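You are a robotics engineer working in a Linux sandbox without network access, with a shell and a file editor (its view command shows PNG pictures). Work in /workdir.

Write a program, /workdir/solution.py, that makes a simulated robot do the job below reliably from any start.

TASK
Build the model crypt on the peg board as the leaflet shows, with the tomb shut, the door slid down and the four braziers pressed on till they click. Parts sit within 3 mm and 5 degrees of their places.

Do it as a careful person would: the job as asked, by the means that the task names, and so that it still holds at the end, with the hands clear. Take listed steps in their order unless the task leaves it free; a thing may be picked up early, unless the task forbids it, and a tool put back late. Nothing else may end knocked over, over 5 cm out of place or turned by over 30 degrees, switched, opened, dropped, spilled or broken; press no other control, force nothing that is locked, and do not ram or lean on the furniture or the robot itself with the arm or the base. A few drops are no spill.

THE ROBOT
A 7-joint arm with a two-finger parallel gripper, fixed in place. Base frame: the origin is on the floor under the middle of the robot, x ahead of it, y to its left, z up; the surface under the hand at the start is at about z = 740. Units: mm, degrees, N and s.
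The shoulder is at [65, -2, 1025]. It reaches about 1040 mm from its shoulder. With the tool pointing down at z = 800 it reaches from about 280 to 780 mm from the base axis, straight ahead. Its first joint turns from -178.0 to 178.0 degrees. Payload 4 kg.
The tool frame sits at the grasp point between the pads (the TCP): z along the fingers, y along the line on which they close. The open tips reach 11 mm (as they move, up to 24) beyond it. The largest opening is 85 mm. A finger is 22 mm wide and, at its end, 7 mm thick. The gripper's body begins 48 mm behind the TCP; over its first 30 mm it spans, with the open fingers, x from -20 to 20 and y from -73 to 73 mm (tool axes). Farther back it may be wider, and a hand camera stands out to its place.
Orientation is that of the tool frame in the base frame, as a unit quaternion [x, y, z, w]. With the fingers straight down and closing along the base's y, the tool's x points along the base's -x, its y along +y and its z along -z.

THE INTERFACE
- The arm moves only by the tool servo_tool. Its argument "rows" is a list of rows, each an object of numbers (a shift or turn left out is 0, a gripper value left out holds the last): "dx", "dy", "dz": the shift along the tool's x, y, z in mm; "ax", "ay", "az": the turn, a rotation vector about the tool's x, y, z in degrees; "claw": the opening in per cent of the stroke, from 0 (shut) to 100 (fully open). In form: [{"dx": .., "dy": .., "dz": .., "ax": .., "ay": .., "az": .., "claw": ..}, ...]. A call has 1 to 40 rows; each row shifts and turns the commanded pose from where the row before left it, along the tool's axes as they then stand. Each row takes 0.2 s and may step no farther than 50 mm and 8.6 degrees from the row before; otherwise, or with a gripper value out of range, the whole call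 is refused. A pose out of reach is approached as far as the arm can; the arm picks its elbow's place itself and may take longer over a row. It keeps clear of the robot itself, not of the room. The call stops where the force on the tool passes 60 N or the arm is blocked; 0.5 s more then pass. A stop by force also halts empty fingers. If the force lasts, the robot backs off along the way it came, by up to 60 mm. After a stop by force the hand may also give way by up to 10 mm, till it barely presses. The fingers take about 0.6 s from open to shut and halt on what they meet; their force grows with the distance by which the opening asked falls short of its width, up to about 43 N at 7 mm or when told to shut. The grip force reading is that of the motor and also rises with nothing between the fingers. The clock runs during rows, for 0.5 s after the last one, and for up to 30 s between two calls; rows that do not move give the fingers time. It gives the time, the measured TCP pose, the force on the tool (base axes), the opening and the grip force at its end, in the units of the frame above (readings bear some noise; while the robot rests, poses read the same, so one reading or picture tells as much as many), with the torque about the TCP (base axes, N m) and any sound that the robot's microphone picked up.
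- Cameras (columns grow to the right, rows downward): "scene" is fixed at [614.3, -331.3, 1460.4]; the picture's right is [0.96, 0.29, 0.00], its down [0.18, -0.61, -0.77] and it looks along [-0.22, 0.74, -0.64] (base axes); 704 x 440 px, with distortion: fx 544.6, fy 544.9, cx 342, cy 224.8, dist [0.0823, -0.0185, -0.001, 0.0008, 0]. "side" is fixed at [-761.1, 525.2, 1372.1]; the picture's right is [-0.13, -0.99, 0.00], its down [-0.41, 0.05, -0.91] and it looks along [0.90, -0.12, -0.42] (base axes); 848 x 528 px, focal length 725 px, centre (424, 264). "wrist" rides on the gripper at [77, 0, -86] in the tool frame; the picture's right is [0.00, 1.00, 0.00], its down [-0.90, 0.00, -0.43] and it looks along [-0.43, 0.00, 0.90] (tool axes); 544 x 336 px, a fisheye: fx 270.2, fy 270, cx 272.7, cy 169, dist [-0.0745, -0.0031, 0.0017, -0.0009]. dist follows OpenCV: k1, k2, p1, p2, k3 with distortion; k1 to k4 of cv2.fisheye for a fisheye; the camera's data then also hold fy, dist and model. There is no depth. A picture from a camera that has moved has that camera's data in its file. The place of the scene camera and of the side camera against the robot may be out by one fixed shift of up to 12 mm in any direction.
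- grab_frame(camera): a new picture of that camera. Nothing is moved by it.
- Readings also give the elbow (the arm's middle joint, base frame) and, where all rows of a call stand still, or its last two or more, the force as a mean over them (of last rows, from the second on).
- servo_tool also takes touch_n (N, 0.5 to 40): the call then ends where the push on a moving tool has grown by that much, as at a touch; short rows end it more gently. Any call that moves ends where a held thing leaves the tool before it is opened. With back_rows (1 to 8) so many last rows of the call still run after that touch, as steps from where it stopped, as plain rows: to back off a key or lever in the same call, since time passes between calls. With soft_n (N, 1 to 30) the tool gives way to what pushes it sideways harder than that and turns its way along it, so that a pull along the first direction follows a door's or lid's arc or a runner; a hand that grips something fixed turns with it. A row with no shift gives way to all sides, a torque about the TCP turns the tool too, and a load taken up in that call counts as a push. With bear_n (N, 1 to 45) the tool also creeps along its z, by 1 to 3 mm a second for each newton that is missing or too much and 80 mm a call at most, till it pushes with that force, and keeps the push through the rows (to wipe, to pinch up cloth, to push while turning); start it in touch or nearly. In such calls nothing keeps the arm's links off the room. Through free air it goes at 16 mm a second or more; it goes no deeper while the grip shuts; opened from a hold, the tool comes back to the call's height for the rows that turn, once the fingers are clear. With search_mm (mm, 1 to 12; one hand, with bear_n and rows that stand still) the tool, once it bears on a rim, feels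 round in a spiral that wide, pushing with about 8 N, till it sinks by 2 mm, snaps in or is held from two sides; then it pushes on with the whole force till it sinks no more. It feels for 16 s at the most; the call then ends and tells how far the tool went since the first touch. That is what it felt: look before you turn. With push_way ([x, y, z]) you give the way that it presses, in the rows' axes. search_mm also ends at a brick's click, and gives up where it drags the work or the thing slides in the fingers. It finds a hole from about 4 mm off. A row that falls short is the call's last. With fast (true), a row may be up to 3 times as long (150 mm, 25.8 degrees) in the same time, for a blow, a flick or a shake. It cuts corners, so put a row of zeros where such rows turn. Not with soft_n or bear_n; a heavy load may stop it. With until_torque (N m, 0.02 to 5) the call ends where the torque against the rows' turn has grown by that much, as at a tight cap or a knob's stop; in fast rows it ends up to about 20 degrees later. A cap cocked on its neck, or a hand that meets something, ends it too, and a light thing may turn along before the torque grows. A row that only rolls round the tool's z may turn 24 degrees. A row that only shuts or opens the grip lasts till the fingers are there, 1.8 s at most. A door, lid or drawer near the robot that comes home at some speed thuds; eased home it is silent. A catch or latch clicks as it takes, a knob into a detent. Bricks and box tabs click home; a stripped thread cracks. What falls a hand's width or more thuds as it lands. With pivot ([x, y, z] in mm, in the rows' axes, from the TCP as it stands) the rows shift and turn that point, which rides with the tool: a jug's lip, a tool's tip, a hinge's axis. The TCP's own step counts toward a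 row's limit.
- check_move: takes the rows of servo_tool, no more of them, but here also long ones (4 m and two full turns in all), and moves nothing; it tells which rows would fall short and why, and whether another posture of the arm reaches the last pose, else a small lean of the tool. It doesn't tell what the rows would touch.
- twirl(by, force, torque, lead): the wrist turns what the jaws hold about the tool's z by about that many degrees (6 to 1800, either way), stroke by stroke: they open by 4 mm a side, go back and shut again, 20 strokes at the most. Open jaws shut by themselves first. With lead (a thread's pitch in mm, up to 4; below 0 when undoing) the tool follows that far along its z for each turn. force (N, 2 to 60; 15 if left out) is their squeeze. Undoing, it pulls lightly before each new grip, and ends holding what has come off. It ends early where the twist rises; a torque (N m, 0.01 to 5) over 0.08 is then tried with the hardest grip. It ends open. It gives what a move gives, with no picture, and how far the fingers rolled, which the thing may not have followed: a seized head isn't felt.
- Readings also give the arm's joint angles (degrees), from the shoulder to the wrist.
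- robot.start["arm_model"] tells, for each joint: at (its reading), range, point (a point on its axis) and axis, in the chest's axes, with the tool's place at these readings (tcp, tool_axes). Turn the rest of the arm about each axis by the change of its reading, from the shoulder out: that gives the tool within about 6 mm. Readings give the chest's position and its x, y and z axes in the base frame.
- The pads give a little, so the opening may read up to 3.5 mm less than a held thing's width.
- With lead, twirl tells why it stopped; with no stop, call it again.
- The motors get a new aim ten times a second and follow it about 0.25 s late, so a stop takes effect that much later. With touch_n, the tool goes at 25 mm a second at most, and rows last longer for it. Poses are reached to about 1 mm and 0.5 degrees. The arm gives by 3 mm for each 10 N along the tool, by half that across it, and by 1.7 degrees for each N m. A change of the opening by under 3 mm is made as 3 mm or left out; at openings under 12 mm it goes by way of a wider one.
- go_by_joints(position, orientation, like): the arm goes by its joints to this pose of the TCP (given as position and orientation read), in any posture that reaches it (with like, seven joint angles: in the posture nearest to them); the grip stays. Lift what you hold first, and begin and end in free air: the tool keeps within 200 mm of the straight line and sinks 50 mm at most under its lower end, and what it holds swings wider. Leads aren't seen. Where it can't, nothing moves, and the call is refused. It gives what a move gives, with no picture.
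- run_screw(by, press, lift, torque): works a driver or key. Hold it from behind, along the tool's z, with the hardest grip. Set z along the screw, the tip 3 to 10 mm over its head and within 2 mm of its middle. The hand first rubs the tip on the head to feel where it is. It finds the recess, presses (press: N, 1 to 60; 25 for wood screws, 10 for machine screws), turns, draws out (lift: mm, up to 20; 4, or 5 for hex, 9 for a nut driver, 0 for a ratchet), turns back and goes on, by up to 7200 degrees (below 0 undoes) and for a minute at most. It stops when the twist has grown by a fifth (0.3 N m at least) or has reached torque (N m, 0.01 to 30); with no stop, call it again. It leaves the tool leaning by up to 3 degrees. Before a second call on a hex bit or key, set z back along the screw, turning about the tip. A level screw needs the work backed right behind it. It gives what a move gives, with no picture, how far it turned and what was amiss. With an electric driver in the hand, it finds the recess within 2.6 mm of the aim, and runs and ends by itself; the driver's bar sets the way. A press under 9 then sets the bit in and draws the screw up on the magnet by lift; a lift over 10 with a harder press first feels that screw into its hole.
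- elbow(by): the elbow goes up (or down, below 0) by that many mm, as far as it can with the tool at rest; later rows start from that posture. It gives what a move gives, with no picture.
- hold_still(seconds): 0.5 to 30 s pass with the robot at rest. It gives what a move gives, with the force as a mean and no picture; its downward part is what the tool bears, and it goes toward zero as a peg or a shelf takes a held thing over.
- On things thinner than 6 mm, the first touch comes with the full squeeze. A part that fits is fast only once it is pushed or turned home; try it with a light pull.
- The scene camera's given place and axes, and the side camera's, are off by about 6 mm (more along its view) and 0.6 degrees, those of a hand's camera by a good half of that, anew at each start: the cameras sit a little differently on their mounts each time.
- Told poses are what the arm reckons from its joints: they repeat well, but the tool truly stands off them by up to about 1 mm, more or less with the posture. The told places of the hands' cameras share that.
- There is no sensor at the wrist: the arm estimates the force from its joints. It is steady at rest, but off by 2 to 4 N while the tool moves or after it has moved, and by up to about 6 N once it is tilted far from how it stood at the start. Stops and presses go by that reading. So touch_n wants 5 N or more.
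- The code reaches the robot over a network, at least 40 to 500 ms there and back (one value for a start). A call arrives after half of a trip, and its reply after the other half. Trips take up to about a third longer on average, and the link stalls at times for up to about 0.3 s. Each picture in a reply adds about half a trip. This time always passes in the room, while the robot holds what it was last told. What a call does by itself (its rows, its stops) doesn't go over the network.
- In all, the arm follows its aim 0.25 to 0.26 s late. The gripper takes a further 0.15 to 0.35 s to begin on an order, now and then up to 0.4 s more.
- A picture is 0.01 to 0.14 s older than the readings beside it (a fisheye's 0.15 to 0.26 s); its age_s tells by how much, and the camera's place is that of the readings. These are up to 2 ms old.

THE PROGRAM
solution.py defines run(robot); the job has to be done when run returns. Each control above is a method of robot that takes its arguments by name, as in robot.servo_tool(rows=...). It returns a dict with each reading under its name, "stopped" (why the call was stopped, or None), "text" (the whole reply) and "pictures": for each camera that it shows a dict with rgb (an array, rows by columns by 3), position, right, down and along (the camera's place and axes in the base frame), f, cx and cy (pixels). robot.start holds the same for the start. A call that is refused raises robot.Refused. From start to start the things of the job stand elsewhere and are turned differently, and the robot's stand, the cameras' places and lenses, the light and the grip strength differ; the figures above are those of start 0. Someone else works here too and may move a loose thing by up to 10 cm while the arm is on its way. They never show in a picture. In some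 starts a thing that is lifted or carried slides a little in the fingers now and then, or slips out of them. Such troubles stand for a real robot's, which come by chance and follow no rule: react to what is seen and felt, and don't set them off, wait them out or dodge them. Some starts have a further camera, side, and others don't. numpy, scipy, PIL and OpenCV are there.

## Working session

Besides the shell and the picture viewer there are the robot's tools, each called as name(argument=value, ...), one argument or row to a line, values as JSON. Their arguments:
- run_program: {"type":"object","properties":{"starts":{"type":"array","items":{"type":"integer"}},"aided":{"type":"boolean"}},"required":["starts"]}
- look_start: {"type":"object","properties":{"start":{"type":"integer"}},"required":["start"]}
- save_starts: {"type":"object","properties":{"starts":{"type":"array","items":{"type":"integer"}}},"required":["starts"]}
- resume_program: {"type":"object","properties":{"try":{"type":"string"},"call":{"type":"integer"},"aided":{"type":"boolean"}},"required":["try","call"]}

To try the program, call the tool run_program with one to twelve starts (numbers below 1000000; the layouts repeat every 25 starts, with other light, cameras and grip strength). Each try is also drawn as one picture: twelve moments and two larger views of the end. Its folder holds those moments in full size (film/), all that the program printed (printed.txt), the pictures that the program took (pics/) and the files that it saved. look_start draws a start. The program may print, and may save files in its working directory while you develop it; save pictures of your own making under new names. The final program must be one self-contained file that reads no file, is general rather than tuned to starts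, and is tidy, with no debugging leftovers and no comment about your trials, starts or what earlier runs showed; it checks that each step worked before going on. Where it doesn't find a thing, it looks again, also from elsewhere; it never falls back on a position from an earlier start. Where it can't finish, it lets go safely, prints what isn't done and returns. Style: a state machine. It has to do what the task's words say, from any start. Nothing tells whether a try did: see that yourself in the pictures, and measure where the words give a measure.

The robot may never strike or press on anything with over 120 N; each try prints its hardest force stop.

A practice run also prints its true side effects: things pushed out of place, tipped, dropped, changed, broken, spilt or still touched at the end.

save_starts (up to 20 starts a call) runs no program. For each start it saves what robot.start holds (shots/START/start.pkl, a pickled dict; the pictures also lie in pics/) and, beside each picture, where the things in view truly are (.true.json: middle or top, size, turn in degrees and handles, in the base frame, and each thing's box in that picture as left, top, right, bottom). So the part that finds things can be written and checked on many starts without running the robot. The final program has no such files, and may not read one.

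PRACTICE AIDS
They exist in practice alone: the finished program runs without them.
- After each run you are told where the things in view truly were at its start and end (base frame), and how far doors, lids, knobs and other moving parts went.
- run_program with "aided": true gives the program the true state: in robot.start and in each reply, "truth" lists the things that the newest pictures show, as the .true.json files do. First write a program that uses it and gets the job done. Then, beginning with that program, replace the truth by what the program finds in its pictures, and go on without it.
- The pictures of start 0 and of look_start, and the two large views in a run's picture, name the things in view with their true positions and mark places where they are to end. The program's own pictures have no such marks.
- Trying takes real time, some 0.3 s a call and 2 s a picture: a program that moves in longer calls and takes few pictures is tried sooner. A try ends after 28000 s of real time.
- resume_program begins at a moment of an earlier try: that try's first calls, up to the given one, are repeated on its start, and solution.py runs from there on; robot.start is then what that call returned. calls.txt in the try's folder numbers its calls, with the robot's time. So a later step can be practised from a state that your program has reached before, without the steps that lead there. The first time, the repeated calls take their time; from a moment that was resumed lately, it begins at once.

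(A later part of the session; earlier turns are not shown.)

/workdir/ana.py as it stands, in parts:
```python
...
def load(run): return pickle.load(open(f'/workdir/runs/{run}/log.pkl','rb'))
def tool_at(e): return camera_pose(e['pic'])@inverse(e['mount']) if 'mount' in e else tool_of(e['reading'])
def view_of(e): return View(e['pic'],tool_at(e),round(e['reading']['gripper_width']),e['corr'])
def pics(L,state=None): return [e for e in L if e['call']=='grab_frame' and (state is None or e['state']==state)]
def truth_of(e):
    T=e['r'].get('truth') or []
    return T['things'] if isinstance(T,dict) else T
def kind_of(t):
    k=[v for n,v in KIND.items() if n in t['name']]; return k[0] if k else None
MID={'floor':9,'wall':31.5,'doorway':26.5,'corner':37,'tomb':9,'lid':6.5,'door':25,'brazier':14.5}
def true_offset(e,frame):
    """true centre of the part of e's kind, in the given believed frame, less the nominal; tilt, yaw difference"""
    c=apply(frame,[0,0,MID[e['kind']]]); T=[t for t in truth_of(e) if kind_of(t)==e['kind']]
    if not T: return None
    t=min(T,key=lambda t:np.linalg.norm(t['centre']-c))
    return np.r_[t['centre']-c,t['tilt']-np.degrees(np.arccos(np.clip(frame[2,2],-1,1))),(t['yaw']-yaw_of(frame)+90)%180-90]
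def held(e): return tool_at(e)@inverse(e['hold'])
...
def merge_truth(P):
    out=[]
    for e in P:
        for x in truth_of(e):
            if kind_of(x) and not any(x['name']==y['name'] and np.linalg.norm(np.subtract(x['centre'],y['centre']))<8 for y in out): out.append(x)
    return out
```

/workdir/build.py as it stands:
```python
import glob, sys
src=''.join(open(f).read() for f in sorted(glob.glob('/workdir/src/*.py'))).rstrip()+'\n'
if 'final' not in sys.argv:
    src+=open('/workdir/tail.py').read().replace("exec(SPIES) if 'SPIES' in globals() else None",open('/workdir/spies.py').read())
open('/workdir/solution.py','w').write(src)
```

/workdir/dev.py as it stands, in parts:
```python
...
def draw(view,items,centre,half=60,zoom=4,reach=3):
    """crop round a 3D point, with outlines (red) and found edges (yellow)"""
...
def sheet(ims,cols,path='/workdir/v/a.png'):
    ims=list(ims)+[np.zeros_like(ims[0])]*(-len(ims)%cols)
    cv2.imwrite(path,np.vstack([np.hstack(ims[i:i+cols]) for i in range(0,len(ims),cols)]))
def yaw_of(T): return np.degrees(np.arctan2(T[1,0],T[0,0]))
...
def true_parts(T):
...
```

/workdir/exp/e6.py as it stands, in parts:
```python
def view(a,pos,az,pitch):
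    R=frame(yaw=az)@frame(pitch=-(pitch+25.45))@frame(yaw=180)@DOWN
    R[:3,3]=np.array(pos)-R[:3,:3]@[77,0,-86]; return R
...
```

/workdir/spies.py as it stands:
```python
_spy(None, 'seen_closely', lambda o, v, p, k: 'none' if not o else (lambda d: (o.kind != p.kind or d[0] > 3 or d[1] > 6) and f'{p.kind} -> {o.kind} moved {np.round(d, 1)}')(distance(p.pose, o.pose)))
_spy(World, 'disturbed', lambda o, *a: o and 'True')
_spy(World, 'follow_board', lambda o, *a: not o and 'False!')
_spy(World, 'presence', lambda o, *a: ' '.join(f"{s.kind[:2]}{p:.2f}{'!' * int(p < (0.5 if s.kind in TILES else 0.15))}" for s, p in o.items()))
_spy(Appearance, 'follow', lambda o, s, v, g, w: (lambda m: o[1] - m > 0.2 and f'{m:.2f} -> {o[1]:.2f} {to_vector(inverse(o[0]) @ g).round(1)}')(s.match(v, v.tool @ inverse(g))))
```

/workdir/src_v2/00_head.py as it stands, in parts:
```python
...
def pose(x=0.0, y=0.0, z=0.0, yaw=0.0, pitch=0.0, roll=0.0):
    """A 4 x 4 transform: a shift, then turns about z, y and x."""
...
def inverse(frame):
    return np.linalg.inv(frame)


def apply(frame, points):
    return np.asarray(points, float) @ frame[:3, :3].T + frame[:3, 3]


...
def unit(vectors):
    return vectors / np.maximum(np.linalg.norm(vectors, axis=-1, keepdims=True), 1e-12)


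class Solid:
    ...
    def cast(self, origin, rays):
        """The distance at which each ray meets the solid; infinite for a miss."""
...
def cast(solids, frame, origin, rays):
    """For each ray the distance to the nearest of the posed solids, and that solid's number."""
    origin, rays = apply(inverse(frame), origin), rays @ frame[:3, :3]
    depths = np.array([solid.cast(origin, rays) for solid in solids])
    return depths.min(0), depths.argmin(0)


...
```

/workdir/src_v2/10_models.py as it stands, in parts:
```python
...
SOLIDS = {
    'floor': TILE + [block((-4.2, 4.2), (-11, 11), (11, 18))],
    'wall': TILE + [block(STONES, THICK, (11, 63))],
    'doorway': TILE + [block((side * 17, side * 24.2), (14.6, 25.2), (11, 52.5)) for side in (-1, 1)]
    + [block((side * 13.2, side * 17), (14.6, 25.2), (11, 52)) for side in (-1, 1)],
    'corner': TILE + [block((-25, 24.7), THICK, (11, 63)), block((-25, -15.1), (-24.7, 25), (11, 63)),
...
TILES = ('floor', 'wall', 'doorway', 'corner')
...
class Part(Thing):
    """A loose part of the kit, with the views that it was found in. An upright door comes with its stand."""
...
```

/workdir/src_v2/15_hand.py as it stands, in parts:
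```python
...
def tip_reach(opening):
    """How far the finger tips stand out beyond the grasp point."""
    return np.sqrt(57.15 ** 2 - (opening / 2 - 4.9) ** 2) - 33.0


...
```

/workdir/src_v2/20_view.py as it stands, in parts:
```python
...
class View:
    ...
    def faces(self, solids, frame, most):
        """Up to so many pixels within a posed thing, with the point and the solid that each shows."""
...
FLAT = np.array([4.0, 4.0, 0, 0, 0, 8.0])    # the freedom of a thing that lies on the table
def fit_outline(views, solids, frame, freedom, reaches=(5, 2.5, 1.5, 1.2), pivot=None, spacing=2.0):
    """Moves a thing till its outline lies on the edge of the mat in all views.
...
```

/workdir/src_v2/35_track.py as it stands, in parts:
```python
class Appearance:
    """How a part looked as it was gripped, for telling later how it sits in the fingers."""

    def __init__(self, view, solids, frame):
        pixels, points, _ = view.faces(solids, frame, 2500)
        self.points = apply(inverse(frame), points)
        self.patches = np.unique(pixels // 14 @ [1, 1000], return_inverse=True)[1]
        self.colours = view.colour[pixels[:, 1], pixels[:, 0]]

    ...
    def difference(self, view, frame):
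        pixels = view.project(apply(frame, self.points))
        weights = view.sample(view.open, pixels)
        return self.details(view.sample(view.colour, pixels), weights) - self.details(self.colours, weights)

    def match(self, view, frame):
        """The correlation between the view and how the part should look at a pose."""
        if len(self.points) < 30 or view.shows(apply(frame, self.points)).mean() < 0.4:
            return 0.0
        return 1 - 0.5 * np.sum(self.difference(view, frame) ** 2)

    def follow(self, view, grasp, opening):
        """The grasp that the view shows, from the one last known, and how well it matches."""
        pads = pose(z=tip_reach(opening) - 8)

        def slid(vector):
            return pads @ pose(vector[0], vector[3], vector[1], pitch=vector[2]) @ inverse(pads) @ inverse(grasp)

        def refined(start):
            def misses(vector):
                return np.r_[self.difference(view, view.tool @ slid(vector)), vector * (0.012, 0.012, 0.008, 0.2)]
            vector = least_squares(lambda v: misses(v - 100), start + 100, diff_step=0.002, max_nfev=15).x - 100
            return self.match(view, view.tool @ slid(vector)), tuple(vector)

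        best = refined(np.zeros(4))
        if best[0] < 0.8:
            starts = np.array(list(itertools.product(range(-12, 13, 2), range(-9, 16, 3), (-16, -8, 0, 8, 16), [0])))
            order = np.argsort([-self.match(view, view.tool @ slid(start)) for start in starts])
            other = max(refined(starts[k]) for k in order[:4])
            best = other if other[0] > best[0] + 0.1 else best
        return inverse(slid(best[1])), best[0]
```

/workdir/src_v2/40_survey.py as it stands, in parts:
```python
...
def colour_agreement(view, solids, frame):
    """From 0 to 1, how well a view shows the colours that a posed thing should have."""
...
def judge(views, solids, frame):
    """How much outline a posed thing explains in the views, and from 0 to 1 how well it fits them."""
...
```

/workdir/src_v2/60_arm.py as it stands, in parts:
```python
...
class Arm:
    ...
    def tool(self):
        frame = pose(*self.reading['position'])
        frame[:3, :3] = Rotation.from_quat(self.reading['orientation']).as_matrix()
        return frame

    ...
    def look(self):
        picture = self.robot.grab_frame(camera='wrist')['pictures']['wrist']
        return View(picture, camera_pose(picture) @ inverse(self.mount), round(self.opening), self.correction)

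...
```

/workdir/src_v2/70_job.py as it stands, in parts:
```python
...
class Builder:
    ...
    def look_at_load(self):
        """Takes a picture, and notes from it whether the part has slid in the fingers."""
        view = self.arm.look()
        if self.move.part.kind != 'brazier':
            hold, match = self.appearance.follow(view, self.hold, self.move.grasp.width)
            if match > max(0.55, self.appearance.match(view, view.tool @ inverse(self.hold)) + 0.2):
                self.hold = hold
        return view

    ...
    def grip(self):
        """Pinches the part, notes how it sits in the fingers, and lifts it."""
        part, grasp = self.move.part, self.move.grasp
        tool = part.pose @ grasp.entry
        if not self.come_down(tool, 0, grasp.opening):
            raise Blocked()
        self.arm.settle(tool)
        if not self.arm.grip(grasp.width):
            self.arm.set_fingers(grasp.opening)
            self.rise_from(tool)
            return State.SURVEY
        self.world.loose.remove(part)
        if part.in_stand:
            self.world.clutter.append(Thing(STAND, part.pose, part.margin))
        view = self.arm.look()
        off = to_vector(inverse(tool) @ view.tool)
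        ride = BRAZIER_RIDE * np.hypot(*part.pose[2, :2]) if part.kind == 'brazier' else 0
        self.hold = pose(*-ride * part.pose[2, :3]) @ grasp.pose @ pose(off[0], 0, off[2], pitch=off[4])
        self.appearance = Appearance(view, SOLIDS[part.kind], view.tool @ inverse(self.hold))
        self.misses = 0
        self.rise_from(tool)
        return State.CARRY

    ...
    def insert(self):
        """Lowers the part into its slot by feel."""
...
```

View /workdir/runs/017_start12/film.png

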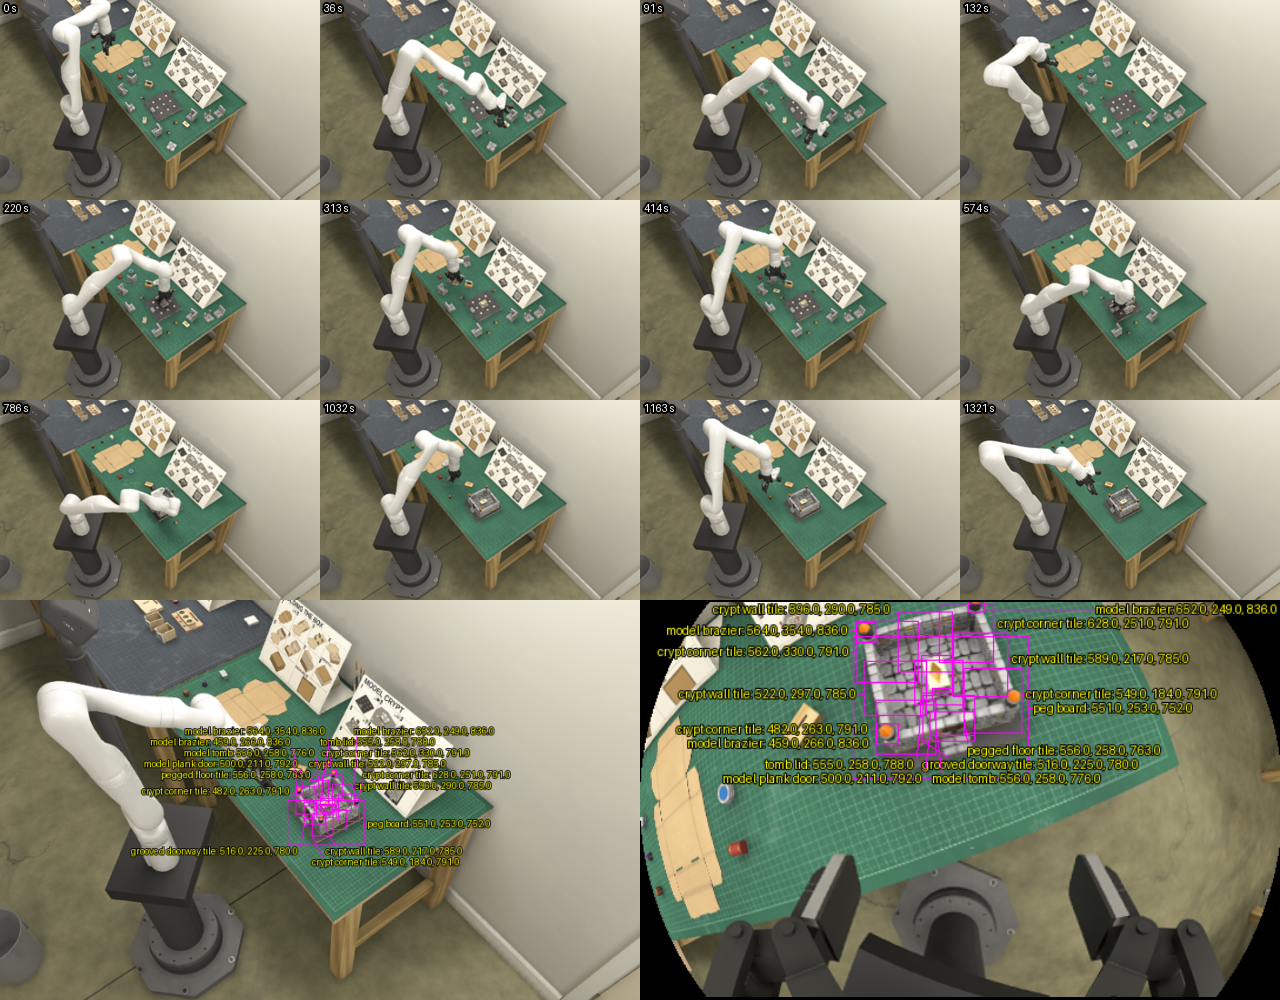

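```bash
cd /workdir; cat dev.py; sed -n '/^117 /,/^149 /p;/^415 /,/^460 /p' runs/017_start12/log.txt | cut -c1-200; echo; sed -n '/^135 /,/^168 /p' runs/017_start14/log.txt | cut -c1-200; sed -n '/^295 /,/^341 /p' runs/017_start19/log.txt | cut -c1-200
```

```text
"""dev helpers: load the concatenated program as a module"""
import glob, types, pickle, json, sys, time
import numpy as np, cv2
np.set_printoptions(precision=2,suppress=True,linewidth=200)
src=''.join(open(f).read() for f in sorted(glob.glob('/workdir/src/*.py')))
open('/workdir/prog.py','w').write(src.rstrip()+'\n')
from prog import *
import prog
def tool_of(r):
    T=pose(*r['position']); T[:3,:3]=Rotation.from_quat(r['orientation']).as_matrix(); return T
def logviews(path,corr=np.eye(4)):
    return [(n,View(c,tool_of(r),r['gripper_width'],corr)) for n,c,r in pickle.load(open(path,'rb')) if c.get('model')=='fisheye']
def draw(view,items,centre,half=60,zoom=4,reach=3):
    """crop round a 3D point, with outlines (red) and found edges (yellow)"""
    c=view.project(centre); h=int(half*270/np.linalg.norm(np.asarray(centre)-view.origin)); n=zoom*100; k=n/(2*h)
    M=np.float32([[k,0,n/2-k*c[0]],[0,k,n/2-k*c[1]]])
    im=cv2.warpAffine(np.uint8(np.clip(view.rgb[...,::-1]*(0.6+0.4*view.open[...,None])*1.15,0,255)),M,(n,n),flags=cv2.INTER_CUBIC)
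    for solids,frame in items:
        p,px,nm=view.outline(solids,frame,2.0)
        if not len(p): continue
        o,_=view.mat_edges(px,nm,reach)
        for q,d,e in zip(px,nm,o):
            cv2.circle(im,tuple(np.int32((M@[*q,1])*8)),8,(0,0,255),-1,cv2.LINE_AA,3)
            if np.isfinite(e): cv2.circle(im,tuple(np.int32((M@[*(q+e*d),1])*8)),8,(0,255,255),-1,cv2.LINE_AA,3)
    return im
def sheet(ims,cols,path='/workdir/v/a.png'):
    ims=list(ims)+[np.zeros_like(ims[0])]*(-len(ims)%cols)
    cv2.imwrite(path,np.vstack([np.hstack(ims[i:i+cols]) for i in range(0,len(ims),cols)]))
def yaw_of(T): return np.degrees(np.arctan2(T[1,0],T[0,0]))
KIND={'floor':'floor','wall':'wall','doorway':'doorway','corner':'corner','model tomb':'tomb','lid':'lid','plank':'door','brazier':'brazier'}
def true_parts(T):
    out=[]
    for t in T:
        k=[v for n,v in KIND.items() if n in t['name']]
        if not k: continue
        k=k[0]; x,y,z=t['centre']
        P=pose(x,y,749,t['yaw']+180)@pose(pitch=84)@pose(z=-14.5) if k=='brazier' else pose(x,y,744 if k=='door' else 740,t['yaw'])
        out.append((k,P))
    return out
def world_picture(W,n=780):
    im=np.zeros(W.bare.shape+(3,),np.uint8); im[W.bare]=(0,80,0)
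    for L,c in ((W.leaflets,(200,200,200)),(W.crypt(),(128,128,128)),(W.clutter,None),(W.loose,(255,200,0))):
        for p in L:
            h=p.solids[0].half[2]*2; S=[block((0,200),p.solids[0].corners[[0,1],1],(0,1))] if L is W.leaflets else p.solids
            im[footprint(S,p.pose,W.bare.shape)>0]=c or ((80,160,200) if h<7 else (0,0,255) if h>90 else (255,0,255))
    return cv2.resize(im[::-1],(n,n),interpolation=cv2.INTER_AREA)
def _rgb(v):
    g=v.colour[...,2]+np.log(MAT_COLOUR[1]+8); return np.float32(np.exp(np.stack([v.colour[...,0]+g,g,v.colour[...,1]+g],-1))-8)
View.rgb=property(_rgb)
117 t271 release -> CHOOSE (0.1s) j3 19 
117 t271 choose -> APPROACH (1.2s) j3 19 2 lid direct cost 3.2 w 44 tilt 0 at [720. 128. 747.]
119 t274 approach -> GRIP (0.3s) j3 16 
124 t286 grip -> CARRY (0.1s) j3 16 
      ~ follow 0.30 -> 0.66 [ 12.2   0.6 -10.2   0.   -6.2   0. ]
126 t290 carry -> INSERT (1.0s) j3 39 
      127 {'touch_n'} [ 0.4 -0.4 16.3 -0.1 -0.3  0. ] F [ 1. -1.  3.] w 44.0 r 25: touch 
128 t298 insert -> CARRY (0.0s) j3 43 
130 t300 carry -> INSERT (1.1s) j3 43 
      131 {'touch_n'} [ 1.  -0.5 16.4 -0.1  0.1  0.2] F [ 1. -2.  2.] w 44.0 r 22: touch 
132 t308 insert -> PUT_ASIDE (0.0s) j3 41 
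132 t308 put_aside -> CARRY (0.3s) j3 41 
134 t313 carry -> SET_DOWN (1.0s) j3 2 
      135 {'touch_n'}  F [-0. -2. 12.] w 44.0 r 23: touch 
137 t323 set_down -> CHOOSE (0.0s) j3 0 
137 t323 choose -> INSPECT (0.0s) j3 0 2 lid STAGE cost 3.2 w 44 tilt 0 at [719. 128. 747.]
      ~ presence fl0.69 to0.69
149 t342 inspect -> SURVEY (1.4s) j3 48 
415 t939 release -> CHOOSE (0.1s) j3 19 
415 t939 choose -> APPROACH (2.1s) j3 19 15 brazier STAGE cost 8.6 w 18 tilt 8 at [614. 396. 749.]
418 t951 approach -> GRIP (0.3s) j3 -7 
422 t962 grip -> SURVEY (0.0s) j3 -8 
448 t997 survey -> CHOOSE (11.9s) j3 14 board [555.   258.1  754.06] -49.89 loose 1 missing {}
448 t997 choose -> APPROACH (1.8s) j3 14 15 brazier STAGE cost 7.5 w 18 tilt 8 at [611. 398. 749.]
450 t1015 approach -> GRIP (0.3s) j3 -18 
455 t1026 grip -> CARRY (0.1s) j3 -18 
457 t1029 carry -> SET_DOWN (0.2s) j3 -17 
      458 {'touch_n'}  F [ 1. -1.  2.] w 0.0 r 14: the held thing left the tool 
458 set_down RAISED Dropped ['set_down:1623', 'come_down:1422', 'follow:1291', 'take:1274'] 
460 t1036 recover -> CHOOSE (0.0s) j3 -18 

135 t291 release -> CHOOSE (0.1s) j3 28 
135 t291 choose -> APPROACH (0.1s) j3 28 6 doorway direct cost 0.0 w 50 tilt 0 at [420. 143. 763.]
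137 t296 approach -> GRIP (1.0s) j3 -5 
142 t309 grip -> SURVEY (0.0s) j3 -6 
168 t341 survey -> CHOOSE (29.5s) j3 -1 board [506.72 320.8  754.  ] -44.65 loose 10 missing {}
295 t660 release -> CHOOSE (0.1s) j3 30 
295 t660 choose -> APPROACH (1.2s) j3 30 15 brazier STAGE cost 9.0 w 18 tilt 15 at [711. 396. 749.]
297 t667 approach -> GRIP (0.3s) j3 15 
301 t678 grip -> SURVEY (0.0s) j3 16 
327 t715 survey -> CHOOSE (11.2s) j3 32 board [543.48 356.27 754.  ] -46.21 loose 1 missing {}
327 t715 choose -> APPROACH (0.8s) j3 32 15 brazier STAGE cost 6.9 w 18 tilt 15 at [713. 397. 749.]
329 t729 approach -> GRIP (0.3s) j3 10 
335 t742 grip -> CARRY (0.1s) j3 8 
337 t745 carry -> SET_DOWN (0.2s) j3 3 
      339 {'touch_n'}  F [-1. -1.  1.] w 18.4 r 9: touch 
341 t756 set_down -> CHOOSE (0.0s) j3 3 
```

```bash
cd /workdir; cat > /tmp/e1.py <<'E'
import sys; sys.path.insert(0,'/workdir')
from ana import *
def show(run,a,b):
    L=load(run); print(run)
    for e in L:
        if 'n' in e and a<=e['n']<=b:
            r=e['r']
            if e['call']=='grab_frame':
                k=e['kind']; T=[t for t in truth_of(e) if kind_of(t)==k]
                ref=held(e) if e['load'] else e['part']
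                t=min(T,key=lambda t:np.linalg.norm(t['centre']-apply(ref,[0,0,MID[k]]))) if T else None
                print(e['n'],e['state'],'pic',k,'believed',apply(ref,[0,0,MID[k]]).round(1),'%.0f'%yaw_of(ref),'true',t and (t['centre'],t['yaw'],t.get('tilt')))
            else: print(e['n'],e['state'],e['kw'],np.round(r['position'],1),'w',r['gripper_width'],r['stopped'],r.get('heard'))
    return L
if __name__=='__main__':
    show('017_start12',117,137); show('017_start12',416,422); show('017_start12',448,460); show('017_start12',499,500); show('017_start14',136,142); show('017_start19',296,301); show('017_start19',328,341)
E
python /tmp/e1.py | cut -c1-200
```

```text
017_start12
117 release {} [555.2 257.9 893.5] w 36.0 None None
118 approach {} [723.2 132.1 863.1] w 85.3 None None
119 approach pic lid believed [719.8 128.1 746.6] -129 true ([720.0, 127.0, 746.0], -129.0, 0)
120 grip {'touch_n': 10.0} [722.3 132.8 763.2] w 56.0 None None
121 grip {'touch_n': 10.0} [722.5 132.7 764.3] w 56.0 None None
122 grip {} [723.  132.9 764.6] w 44.0 None None
123 grip pic lid believed [722.6 133.8 744.4] -40 true ([719.0, 128.0, 747.0], -129.0, 0)
124 grip {} [722.8 131.5 863.6] w 44.0 None None
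125 carry {} [559.2 252.  906.2] w 44.0 None None
126 carry pic lid believed [555.6 257.7 888.6] 130 true ([555.0, 257.0, 888.0], 130.0, 0)
127 insert {'touch_n': 10.0} [552.8 262.1 810.5] w 44.0 stopped in row 25: the force on the tool changed by as much as was asked; the commanded pose now lies on the row's line, as far along as the too
128 insert {} [552.8 262.2 893.1] w 44.0 None None
129 carry {} [552.9 261.2 893.9] w 44.0 None None
130 carry pic lid believed [556.2 257.8 887.5] 130 true ([550.0, 264.0, 875.0], 130.0, 6)
131 insert {'touch_n': 10.0} [552.4 261.8 810.6] w 44.0 stopped in row 22: the force on the tool changed by as much as was asked; the commanded pose now lies on the row's line, as far along as the too
132 insert {} [553.2 260.6 893.8] w 44.0 None None
133 carry {} [350.7 360.4 853. ] w 44.0 None None
134 carry pic lid believed [351.7 365.6 846.6] -100 true ([350.0, 356.0, 834.0], -100.0, 6)
135 set_down {'touch_n': 10.0} [351.1 359.7 766. ] w 44.0 stopped in row 23: the force on the tool changed by as much as was asked; the commanded pose now lies on the row's line, as far along as the t
136 set_down {} [351.2 359.7 765.9] w 56.0 None None
137 set_down {} [351.6 360.2 865.5] w 56.0 None None
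017_start12
416 approach {} [612.4 395.4 868.2] w 85.3 None None
417 approach {} [612.4 395.3 868.2] w 85.3 None None
418 approach pic brazier believed [614.7 395.9 749.1] 34 true ([613.0, 394.0, 749.0], -145.0, 84)
419 grip {'touch_n': 10.0} [611.2 394.8 768.7] w 49.1 None None
420 grip {} [611.2 394.9 768.9] w 22.8 None None
421 grip {} [611.2 394.9 768.9] w 49.1 None None
422 grip {} [610.7 394.8 869.2] w 49.1 None None
017_start12
448 survey pic brazier believed [614.1 395.1 749.1] 35 true ([610.0, 397.0, 749.0], -70.0, 83)
449 approach {} [619.8 398.5 867.2] w 85.3 None None
450 approach pic brazier believed [611.7 398.6 749.1] 32 true ([610.0, 397.0, 749.0], -70.0, 83)
451 grip {'touch_n': 10.0} [617.9 397.4 768. ] w 49.1 None None
452 grip {'touch_n': 10.0} [617.5 396.9 767.8] w 49.1 None None
453 grip {} [617.5 396.9 767.6] w 18.3 None None
454 grip pic brazier believed [619.5 396.9 749.6] 2 true ([608.0, 397.0, 749.0], -80.0, 85)
455 grip {} [617.2 398.1 867. ] w 18.3 None None
456 carry {} [322.8 402.6 865.8] w 18.3 None None
457 carry pic brazier believed [316.3 405.6 848.9] -29 true ([315.0, 407.0, 848.0], -112.0, 85)
458 set_down {'touch_n': 10.0} [321.7 402.9 807.8] w 0.0 stopped in row 14: the held thing left the tool; the commanded pose is now the measured one None
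459 recover {} [321.8 402.9 808. ] w 0.0 None None
460 recover {} [321.6 402.5 867.7] w 0.0 None None
017_start12
499 approach {} [316.4 291.  869.7] w 85.3 None None
500 approach pic brazier believed [316.4 291.3 754.6] 173 true ([316.0, 291.0, 754.0], 119.0, 0)
017_start14
136 approach {} [418.5 137.1 890.7] w 84.8 None None
137 approach pic doorway believed [420.4 156.5 766.5] 177 true ([420.0, 157.0, 766.0], 177.0, 0)
138 grip {'touch_n': 10.0} [419.4 137.1 789.2] w 62.1 None None
139 grip {'touch_n': 10.0} [419.6 137.  790.6] w 62.1 None None
140 grip {} [419.3 136.8 790.4] w 0.0 None None
141 grip {} [419.3 136.8 790.4] w 62.1 None None
142 grip {} [419.9 136.6 891. ] w 62.1 None None
017_start19
296 approach {} [710.6 396.2 867. ] w 85.3 None None
297 approach pic brazier believed [710.9 395.9 749. ] -66 true ([546.0, 454.0, 836.0], -89.0, 0)
298 grip {'touch_n': 10.0} [709.1 396.6 768.1] w 49.3 None None
299 grip {} [709.2 396.6 768.3] w 22.3 None None
300 grip {} [709.2 396.6 768.4] w 50.0 None None
301 grip {} [709.3 396.7 868.9] w 50.0 None None
017_start19
328 approach {} [713.1 397.2 867.4] w 85.3 None None
329 approach pic brazier believed [712.7 396.7 749. ] -75 true ([546.0, 454.0, 836.0], -89.0, 0)
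330 grip {'touch_n': 10.0} [711.6 398.1 767.9] w 50.0 None None
331 grip {'touch_n': 10.0} [711.7 398.2 768.2] w 50.0 None None
332 grip {'touch_n': 10.0} [711.4 397.9 768.9] w 50.0 None None
333 grip {} [711.5 397.9 768.9] w 18.4 None None
334 grip pic brazier believed [710.6 396.4 749.5] -102 true ([546.0, 454.0, 836.0], -89.0, 0)
335 grip {} [711.5 399.  869.2] w 18.4 None None
336 carry {} [599.6  82.  867.4] w 18.4 None None
337 carry pic brazier believed [599.5  82.4 848.8] -90 true ([541.0, 259.0, 836.0], -65.0, 0)
338 set_down {'touch_n': 10.0} [599.9  81.6 775.3] w 18.4 None None
339 set_down {'touch_n': 6} [600.4  81.2 768.7] w 18.4 stopped in row 9: the force on the tool changed by as much as was asked; the commanded pose now lies on the row's line, as far along as the tool 
340 set_down {} [600.5  81.3 768.7] w 31.0 None None
341 set_down {} [600.1  81.6 868.4] w 31.0 None None
```

```bash
cd /workdir; cat > /tmp/e2.py <<'E'
import sys; sys.path.insert(0,'/workdir')
from ana import *
L=load('017_start12'); ims=[]
for e in pics(L,'approach'):
    if e['n']>=498:
        v=view_of(e); p=Part(e['kind'],e['part'])
        f=fit_outline([v],p.solids,p.pose,FLAT,(5,3),spacing=3)
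        print(e['n'],f.pose[:3,3],f.share,judge([v],p.solids,f.pose),colour_agreement(v,p.solids,f.pose))
        px,_,num=v.faces(p.solids,f.pose,400); c=v.colour[px[:,1],px[:,0]]
        for k in range(3): print('  ',k,(num==k).sum(),c[num==k].mean(0),c[num==k].std(0))
        ims.append(draw(v,[(p.solids,f.pose)],p.place,30))
e=[e for e in pics(L) if e['n'] in(123,126,130)]
for x in e: ims.append(draw(view_of(x),[],(tool_at(x)@pose(z=18))[:3,3],45))
sheet(ims,4)
E
python /tmp/e2.py; grep -n "^168 " -A3 runs/017_start14/log.txt | cut -c1-160
```

```text
500 [315.86 290.63 740.06] 0.7741935483870968 (np.float64(5.318845188090046), np.float64(0.08805849825697468)) 0.3855405016639106
   0 32 [-0.31 -0.16 -0.94] [0.11 0.05 0.12]
   1 46 [ 0.11 -0.19 -0.52] [0.12 0.14 0.13]
   2 139 [ 0.5  -0.93 -0.15] [0.1  0.4  0.15]
528 [315.81 290.95 740.06] 0.7741935483870968 (np.float64(7.105842301740969), np.float64(0.11701790146884554)) 0.3719518301896256
   0 32 [-0.28 -0.13 -0.96] [0.08 0.04 0.16]
   1 45 [ 0.1  -0.16 -0.62] [0.12 0.11 0.13]
   2 140 [ 0.53 -0.92 -0.2 ] [0.1  0.4  0.17]
556 [316.33 290.37 740.06] 0.7741935483870968 (np.float64(5.48490996964809), np.float64(0.09002654236875841)) 0.38761699397197363
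   0 30 [-0.32 -0.16 -1.04] [0.1  0.04 0.16]
   1 43 [ 0.06 -0.13 -0.48] [0.1  0.08 0.17]
   2 140 [ 0.47 -0.79 -0.25] [0.13 0.39 0.13]
584 [315.83 291.21 740.06] 0.8064516129032258 (np.float64(12.300417304736541), np.float64(0.20467165429358486)) 0.3881680084630092
   0 30 [-0.24 -0.13 -0.9 ] [0.09 0.04 0.12]
   1 43 [ 0.11 -0.18 -0.58] [0.11 0.09 0.09]
   2 139 [ 0.51 -0.95 -0.16] [0.1  0.41 0.15]
53:168 t341 survey -> CHOOSE (29.5s) j3 -1 board [506.72 320.8  754.  ] -44.65 loose 10 missing {}
54:168 t341 choose -> APPROACH (0.1s) j3 -1 6 doorway direct cost 0.0 w 50 tilt 0 at [480.  81. 763.]
55-170 t372 approach -> GRIP (0.7s) j3 -32 
56-174 t383 grip -> CARRY (0.1s) j3 -34 
57-176 t386 carry -> INSERT (0.4s) j3 -17 
```

View /workdir/v/a.png

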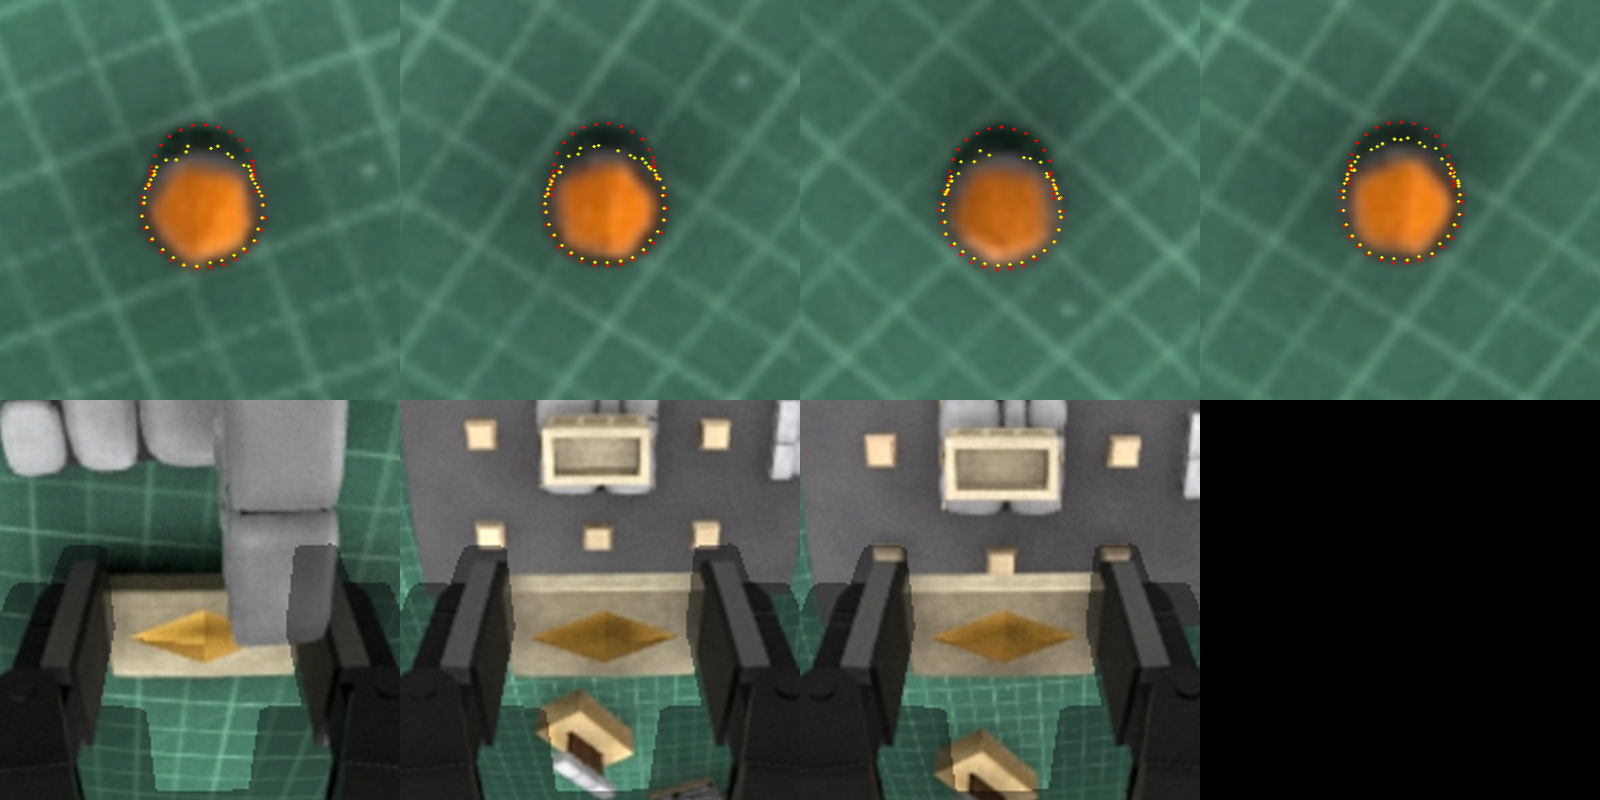

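```bash
cd /workdir; python - <<'E'
p='src/35_track.py'; s=open(p).read()
s=s.replace("""    def __init__(self, view, solids, frame):
        pixels, points, _ = view.faces(solids, frame, 2500)
""","""    def __init__(self, view, solids, frame, others=()):
        pixels, points, _ = view.faces(solids, frame, 2500)
        for thing in others:
            depth = cast(thing.solids, thing.pose, view.origin, unit(points - view.origin))[0]
            in_front = depth > np.linalg.norm(points - view.origin, axis=1)
            pixels, points = pixels[in_front], points[in_front]
""")
open(p,'w').write(s)
p='src/70_job.py'; s=open(p).read()
s=s.replace("self.appearance = Appearance(view, SOLIDS[part.kind], view.tool @ inverse(self.hold))","self.appearance = Appearance(view, SOLIDS[part.kind], view.tool @ inverse(self.hold), self.world.loose)")
open(p,'w').write(s)
E
cat > /tmp/e3.py <<'E'
import sys; sys.path.insert(0,'/workdir')
from ana import *
runs=[r for r in sorted(os.listdir('/workdir/runs')) if r[:3] in sys.argv[2:] and os.path.exists(f'/workdir/runs/{r}/log.pkl')][int(sys.argv[1])::2]
for run in runs:
    L=load(run); P=pics(L); n=0
    for i,e in enumerate(P):
        if e['state']=='grip' and e['kind']!='brazier' and i+1<len(P) and P[i+1]['state']=='carry':
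            c=P[i+1]; v=view_of(e); w=view_of(c); hold=c['hold']
            others=[Part(k,Q) for k,Q in true_parts(merge_truth(P[i-1:i+1])) if np.linalg.norm(Q[:2,3]-e['part'][:2,3])>15 and Q[2,3]<760 and np.linalg.norm(Q[:2,3]-e['board'][:2,3])>110]
            A=Appearance(v,SOLIDS[e['kind']],v.tool@inverse(hold),others)
            m0=A.match(w,w.tool@inverse(hold)); h,m=A.follow(w,hold,e['grasp'][3])
            a=true_offset(c,w.tool@inverse(hold)); b=true_offset(c,w.tool@inverse(h)); n+=1
            if a is None: continue
            mv=(apply(w.tool@inverse(h),[0,0,MID[e['kind']]])-apply(w.tool@inverse(hold),[0,0,MID[e['kind']]]))
            if m-m0>0.12 or np.abs(a[:3]).max()>2 or m<0.55: print(run[4:],c['n'],e['kind'],'%.2f %.2f'%(m0,m),'moved',mv.round(1),'err before',a[:4].round(1),'after',b[:4].round(1),flush=True)
    print(run,n)
E
python build.py; (timeout 550 python /tmp/e3.py 0 013 014 017 > /tmp/a0.txt & timeout 550 python /tmp/e3.py 1 013 014 017 > /tmp/a1.txt; wait); cat /tmp/a0.txt /tmp/a1.txt
```

```text
start0 136 wall 0.66 0.91 moved [ 0.2 -0.6  1.6] err before [-0.5 -0.4  0.9  0.6] after [-0.7  0.2 -0.7  0.6]
start0 181 doorway 0.70 0.84 moved [-0.3 -1.1 -1. ] err before [ 0.1  0.1 -0.4  0.7] after [0.4 1.1 0.6 0.6]
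013_start0 12
start10 40 floor 0.62 0.95 moved [-0.2 -0.3 -3.2] err before [-1.   0.1 -2.8  2.8] after [-0.8  0.4  0.4  0.1]
start10 92 wall 0.20 0.79 moved [-0.1  0.1 -6.5] err before [ 0.3 -0.1 -5.1 -0.2] after [ 0.4 -0.2  1.4 -0.3]
014_start10 4
start4 95 wall -0.08 0.83 moved [-0.2 -0.5 -7.8] err before [ 0.4 -0.5 -7.2 -0.4] after [ 0.6 -0.   0.6 -0.2]
014_start4 12
start7 59 tomb 0.49 0.72 moved [ 0.2  0.3 -1.6] err before [-1.   1.4 -1.7  0.9] after [-1.2  1.1 -0.1  0.8]
start7 79 lid 0.96 0.97 moved [-0.1 -0.2 -0.4] err before [-0.9  0.4 -3.6  1.7] after [-0.7  0.6 -3.2  1.4]
start7 133 wall 0.16 0.90 moved [ 0.6 -0.3 -7.6] err before [-0.7  1.1 -6.7  1.9] after [-1.3  1.4  0.9 -0.1]
start7 210 corner 0.39 0.66 moved [-0.9  0.7 -4.3] err before [-0.4  0.4 -1.3  2.7] after [ 0.5 -0.3  3.1  0.2]
start7 253 corner 0.21 0.56 moved [1.1 0.5 0.5] err before [-0.9  0.5 -2.3  4.6] after [-2.  -0.  -2.7  0.8]
014_start7 13
start9 61 floor 0.87 0.88 moved [-0.4  0.5  1.1] err before [  72.9 -241.8 -112.4   -0.4] after [  73.3 -242.3 -113.5   -0.2]
014_start9 3
start13 62 tomb 0.41 0.61 moved [ 1.8 -2.1  2. ] err before [-0.4  0.6  0.1  0.6] after [ -2.2   2.6  -1.9 -22. ]
start13 223 door 0.49 0.51 moved [0.3 0.5 0.9] err before [-0.4  0.8  0.1  0.8] after [-0.7  0.3 -0.8  0.7]
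017_start13 12
017_start15 12
start17 169 wall 0.73 0.74 moved [ 0.1 -0.1 -0.2] err before [-3.9 -4.1  0.2 -0.3] after [-4.  -4.   0.5 -0.8]
start17 232 corner 0.33 0.78 moved [ 0.4 -0.1 -1.7] err before [ 0.4 -1.4 -2.2  3.6] after [ 0.  -1.3 -0.5  0. ]
017_start17 14
017_start19 12
start1 204 tomb 0.43 0.54 moved [ 4.1 -3.   5.3] err before [ 0.   1.7 -0.  -0.3] after [-4.   4.6 -5.4 -4.5]
014_start1 15
start3 283 corner 0.10 0.39 moved [ 5.7 -5.1 11.1] err before [-0.4  0.3  0.6 -0.2] after [ -6.    5.4 -10.5  -0.1]
014_start3 16
014_start6 14
014_start8 10
start12 126 lid 0.34 0.74 moved [ 6.  -7.9 10.5] err before [-0.6 -0.7 -0.6 -0.3] after [ -6.6   7.2 -11.1  -7.2]
017_start12 13
017_start14 12
start16 81 lid 0.72 0.87 moved [4.2 3.9 5.8] err before [-0.8  0.8 -0.3 -0.1] after [-5.  -3.  -6.2 -0.9]
start16 248 door 0.57 0.71 moved [ 5.3 -5.8  6.2] err before [-0.8  0.7 -0.   0.9] after [-6.1  6.5 -6.2 -6.9]
017_start16 13
start18 233 door 0.43 0.46 moved [-0.2  0.1  0.1] err before [-1.2  0.1  0.4 -0.2] after [-1.   0.   0.4 -1.1]
017_start18 12
```

```bash
cd /workdir; python - <<'E'
p='src/35_track.py'; s=open(p).read()
i=s.index("    def follow(self")
s=s[:i]+'''    def follow(self, view, grasp, opening):
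        """The grasp that the view shows, and how well it matches. The part may have sunk or swung since the last."""
        down = -view.tool[2, :3]
        pads = pose(z=tip_reach(opening) - 8, pitch=np.degrees(np.arctan2(down[0], down[2])))
        least, most = np.array([-2.5, -1.0, -1.0, -25.0]), np.array([2.5, 1.0, 16.0, 25.0])

        def slid(vector):
            return pads @ pose(*vector[:3], pitch=vector[3]) @ inverse(pads) @ inverse(grasp)

        def misses(vector):
            return np.r_[self.difference(view, view.tool @ slid(vector)), vector * (0.04, 0.2, 0.012, 0.008)]

        def refined(start):
            vector = least_squares(lambda v: misses(v - 100), start + 100, bounds=(least + 100, most + 100),
                                   diff_step=0.002, max_nfev=15).x - 100
            return self.match(view, view.tool @ slid(vector)), tuple(vector)

        best = refined(np.zeros(4))
        if best[0] < 0.8:
            starts = np.array(list(itertools.product((-1.5, 0, 1.5), [0], np.arange(0, 15, 1.5), range(-20, 21, 4))))
            order = np.argsort([-self.match(view, view.tool @ slid(start)) for start in starts])
            other = max(refined(starts[k]) for k in order[:4])
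            best = other if other[0] > best[0] + 0.1 else best
        return inverse(slid(best[1])), best[0]
'''
open(p,'w').write(s)
E
python build.py; python -c "import dev"; (timeout 550 python /tmp/e3.py 0 013 014 017 > /tmp/a0.txt & timeout 550 python /tmp/e3.py 1 013 014 017 > /tmp/a1.txt; wait); cat /tmp/a0.txt /tmp/a1.txt | grep -v "^01"
```

```text
start0 136 wall 0.66 0.91 moved [ 0.  -0.9  1. ] err before [-0.5 -0.4  0.9  0.6] after [-0.6  0.5 -0.1  0.6]
start0 181 doorway 0.70 0.84 moved [-0.2 -1.  -1. ] err before [ 0.1  0.1 -0.4  0.7] after [0.3 1.1 0.6 0.6]
start10 40 floor 0.62 0.95 moved [-0.1 -0.2 -3. ] err before [-1.   0.1 -2.8  2.8] after [-0.9  0.3  0.2 -0.2]
start10 92 wall 0.20 0.79 moved [-0.   0.  -6.2] err before [ 0.3 -0.1 -5.1 -0.2] after [ 0.3 -0.2  1.1 -0.3]
start4 95 wall -0.08 0.83 moved [-0.4 -0.5 -8.1] err before [ 0.4 -0.5 -7.2 -0.4] after [ 0.7  0.   0.8 -0.2]
start7 59 tomb 0.49 0.72 moved [ 0.1  0.3 -1.7] err before [-1.   1.4 -1.7  0.9] after [-1.2  1.1 -0.   0.8]
start7 79 lid 0.96 0.97 moved [-0.2 -0.2 -0.5] err before [-0.9  0.4 -3.6  1.7] after [-0.7  0.7 -3.1  1.3]
start7 133 wall 0.16 0.90 moved [ 0.7 -0.3 -7.2] err before [-0.7  1.1 -6.7  1.9] after [-1.4  1.4  0.5 -0. ]
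start7 210 corner 0.39 0.66 moved [-0.7  0.5 -4. ] err before [-0.4  0.4 -1.3  2.7] after [ 0.3 -0.1  2.7  0.3]
start7 253 corner 0.21 0.61 moved [ 0.6  0.2 -0.7] err before [-0.9  0.5 -2.3  4.6] after [-1.4  0.2 -1.6  0.8]
start9 61 floor 0.87 0.88 moved [-0.3  0.4  0.9] err before [  72.9 -241.8 -112.4   -0.4] after [  73.3 -242.2 -113.3   -0.2]
start13 62 tomb 0.41 0.61 moved [ 1.2 -1.4  0.7] err before [-0.4  0.6  0.1  0.6] after [ -1.6   2.   -0.6 -22.3]
start13 223 door 0.49 0.51 moved [0.3 0.5 0.9] err before [-0.4  0.8  0.1  0.8] after [-0.7  0.3 -0.8  0.7]
start17 169 wall 0.73 0.74 moved [ 0.2 -0.2 -0.3] err before [-3.9 -4.1  0.2 -0.3] after [-4.1 -3.9  0.5 -0.7]
start17 232 corner 0.33 0.78 moved [ 0.5 -0.2 -1.8] err before [ 0.4 -1.4 -2.2  3.6] after [-0.  -1.3 -0.3  0.1]
start1 204 tomb 0.43 0.48 moved [ 1.1 -1.   0.9] err before [ 0.   1.7 -0.  -0.3] after [-1.1  2.7 -1.  -1.1]
start3 283 corner 0.10 0.29 moved [ 4.7 -3.8 -4.7] err before [-0.4  0.3  0.6 -0.2] after [ -5.    4.1   5.3 -12.5]
start12 126 lid 0.34 0.72 moved [ 0.1 -0.6 -0. ] err before [-0.6 -0.7 -0.6 -0.3] after [ -0.7  -0.1  -0.6 -20.7]
start12 325 door 0.57 0.72 moved [-2.5  3.4 -5.3] err before [1.4 0.3 0.2 0.8] after [  3.9  -3.1   5.5 -15. ]
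start16 81 lid 0.72 0.85 moved [1.3 1.1 0.6] err before [-0.8  0.8 -0.3 -0.1] after [-2.1 -0.3 -0.9 -5.9]
start18 233 door 0.43 0.46 moved [-0.3  0.1 -0.1] err before [-1.2  0.1  0.4 -0.2] after [-1.  -0.   0.5 -1.2]
```

```bash
cd /workdir; python - <<'E'
p='src/35_track.py'; s=open(p).read()
s=s.replace("def follow(self, view, grasp, opening):","def follow(self, view, grasp, opening, swing):")
s=s.replace("least, most = np.array([-2.5, -1.0, -1.0, -25.0]), np.array([2.5, 1.0, 16.0, 25.0])","least, most = np.array([-2.0, -1.0, -1.0, -swing]), np.array([2.0, 1.0, 16.0, swing])")
s=s.replace("""            starts = np.array(list(itertools.product((-1.5, 0, 1.5), [0], np.arange(0, 15, 1.5), range(-20, 21, 4))))
""","""            starts = np.array(list(itertools.product((-1, 0, 1), [0], range(15), np.linspace(-0.8, 0.8, 7) * swing)))
""")
open(p,'w').write(s)
p='src/70_job.py'; s=open(p).read()
s=s.replace("""        view = self.arm.look()
        if self.move.part.kind != 'brazier':
            hold, match = self.appearance.follow(view, self.hold, self.move.grasp.width)
""","""        view, kind = self.arm.look(), self.move.part.kind
        if kind != 'brazier':
            hold, match = self.appearance.follow(view, self.hold, self.move.grasp.width, 15 if kind in TILES else 3)
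""")
open(p,'w').write(s)
E
sed -i 's/A.follow(w,hold,e\[.grasp.\]\[3\])/A.follow(w,hold,e["grasp"][3],15 if e["kind"] in TILES else 3)/' /tmp/e3.py
sed -i 's/lambda o, s, v, g, w:/lambda o, s, v, g, w, z:/' spies.py
python build.py; python -c "import dev"; (timeout 550 python /tmp/e3.py 0 013 014 017 > /tmp/a0.txt & timeout 550 python /tmp/e3.py 1 013 014 017 > /tmp/a1.txt; wait); cat /tmp/a0.txt /tmp/a1.txt | grep -v "^01"
```

```text
start0 136 wall 0.66 0.91 moved [ 0.  -0.9  1. ] err before [-0.5 -0.4  0.9  0.6] after [-0.6  0.5 -0.1  0.6]
start0 181 doorway 0.70 0.84 moved [-0.2 -1.  -1. ] err before [ 0.1  0.1 -0.4  0.7] after [0.3 1.1 0.6 0.6]
start10 40 floor 0.62 0.95 moved [-0.1 -0.2 -3. ] err before [-1.   0.1 -2.8  2.8] after [-0.9  0.3  0.2 -0.2]
start10 92 wall 0.20 0.79 moved [-0.1  0.1 -6.6] err before [ 0.3 -0.1 -5.1 -0.2] after [ 0.4 -0.2  1.5 -0.4]
start4 95 wall -0.08 0.84 moved [-0.4 -0.5 -8.1] err before [ 0.4 -0.5 -7.2 -0.4] after [ 0.8  0.   0.8 -0.2]
start7 59 tomb 0.49 0.72 moved [ 0.   0.2 -1.9] err before [-1.   1.4 -1.7  0.9] after [-1.1  1.2  0.2  0.5]
start7 79 lid 0.96 0.97 moved [-0.2 -0.2 -0.4] err before [-0.9  0.4 -3.6  1.7] after [-0.7  0.6 -3.1  1.3]
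start7 133 wall 0.16 0.90 moved [ 0.6 -0.3 -7.5] err before [-0.7  1.1 -6.7  1.9] after [-1.3  1.4  0.8 -0.1]
start7 210 corner 0.39 0.66 moved [-0.7  0.5 -4. ] err before [-0.4  0.4 -1.3  2.7] after [ 0.3 -0.1  2.7  0.3]
start7 253 corner 0.21 0.61 moved [ 0.5  0.2 -0.7] err before [-0.9  0.5 -2.3  4.6] after [-1.4  0.3 -1.5  0.7]
start9 61 floor 0.87 0.88 moved [-0.3  0.4  0.9] err before [  72.9 -241.8 -112.4   -0.4] after [  73.3 -242.2 -113.4   -0.2]
start13 62 tomb 0.41 0.45 moved [ 0.8 -0.9  0.9] err before [-0.4  0.6  0.1  0.6] after [-1.2  1.5 -0.9 -2.2]
start13 223 door 0.49 0.51 moved [0.5 0.7 1. ] err before [-0.4  0.8  0.1  0.8] after [-0.9  0.1 -0.9  0.8]
start17 169 wall 0.73 0.74 moved [ 0.1 -0.2 -0.3] err before [-3.9 -4.1  0.2 -0.3] after [-4.  -3.9  0.5 -0.7]
start17 232 corner 0.33 0.78 moved [ 0.4 -0.1 -1.7] err before [ 0.4 -1.4 -2.2  3.6] after [ 0.  -1.3 -0.5  0.1]
start1 204 tomb 0.43 0.48 moved [ 1.1 -1.   0.8] err before [ 0.   1.7 -0.  -0.3] after [-1.1  2.7 -0.9 -0.7]
start3 283 corner 0.10 0.27 moved [ 4.3 -3.5 -1.5] err before [-0.4  0.3  0.6 -0.2] after [ -4.6   3.8   2.1 -12.3]
start12 126 lid 0.34 0.54 moved [ 0.9 -1.4 -1. ] err before [-0.6 -0.7 -0.6 -0.3] after [-1.5  0.7  0.4 -3.3]
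start18 233 door 0.43 0.46 moved [-0.2  0.1  0. ] err before [-1.2  0.1  0.4 -0.2] after [-1.1  0.1  0.4 -1.1]
```

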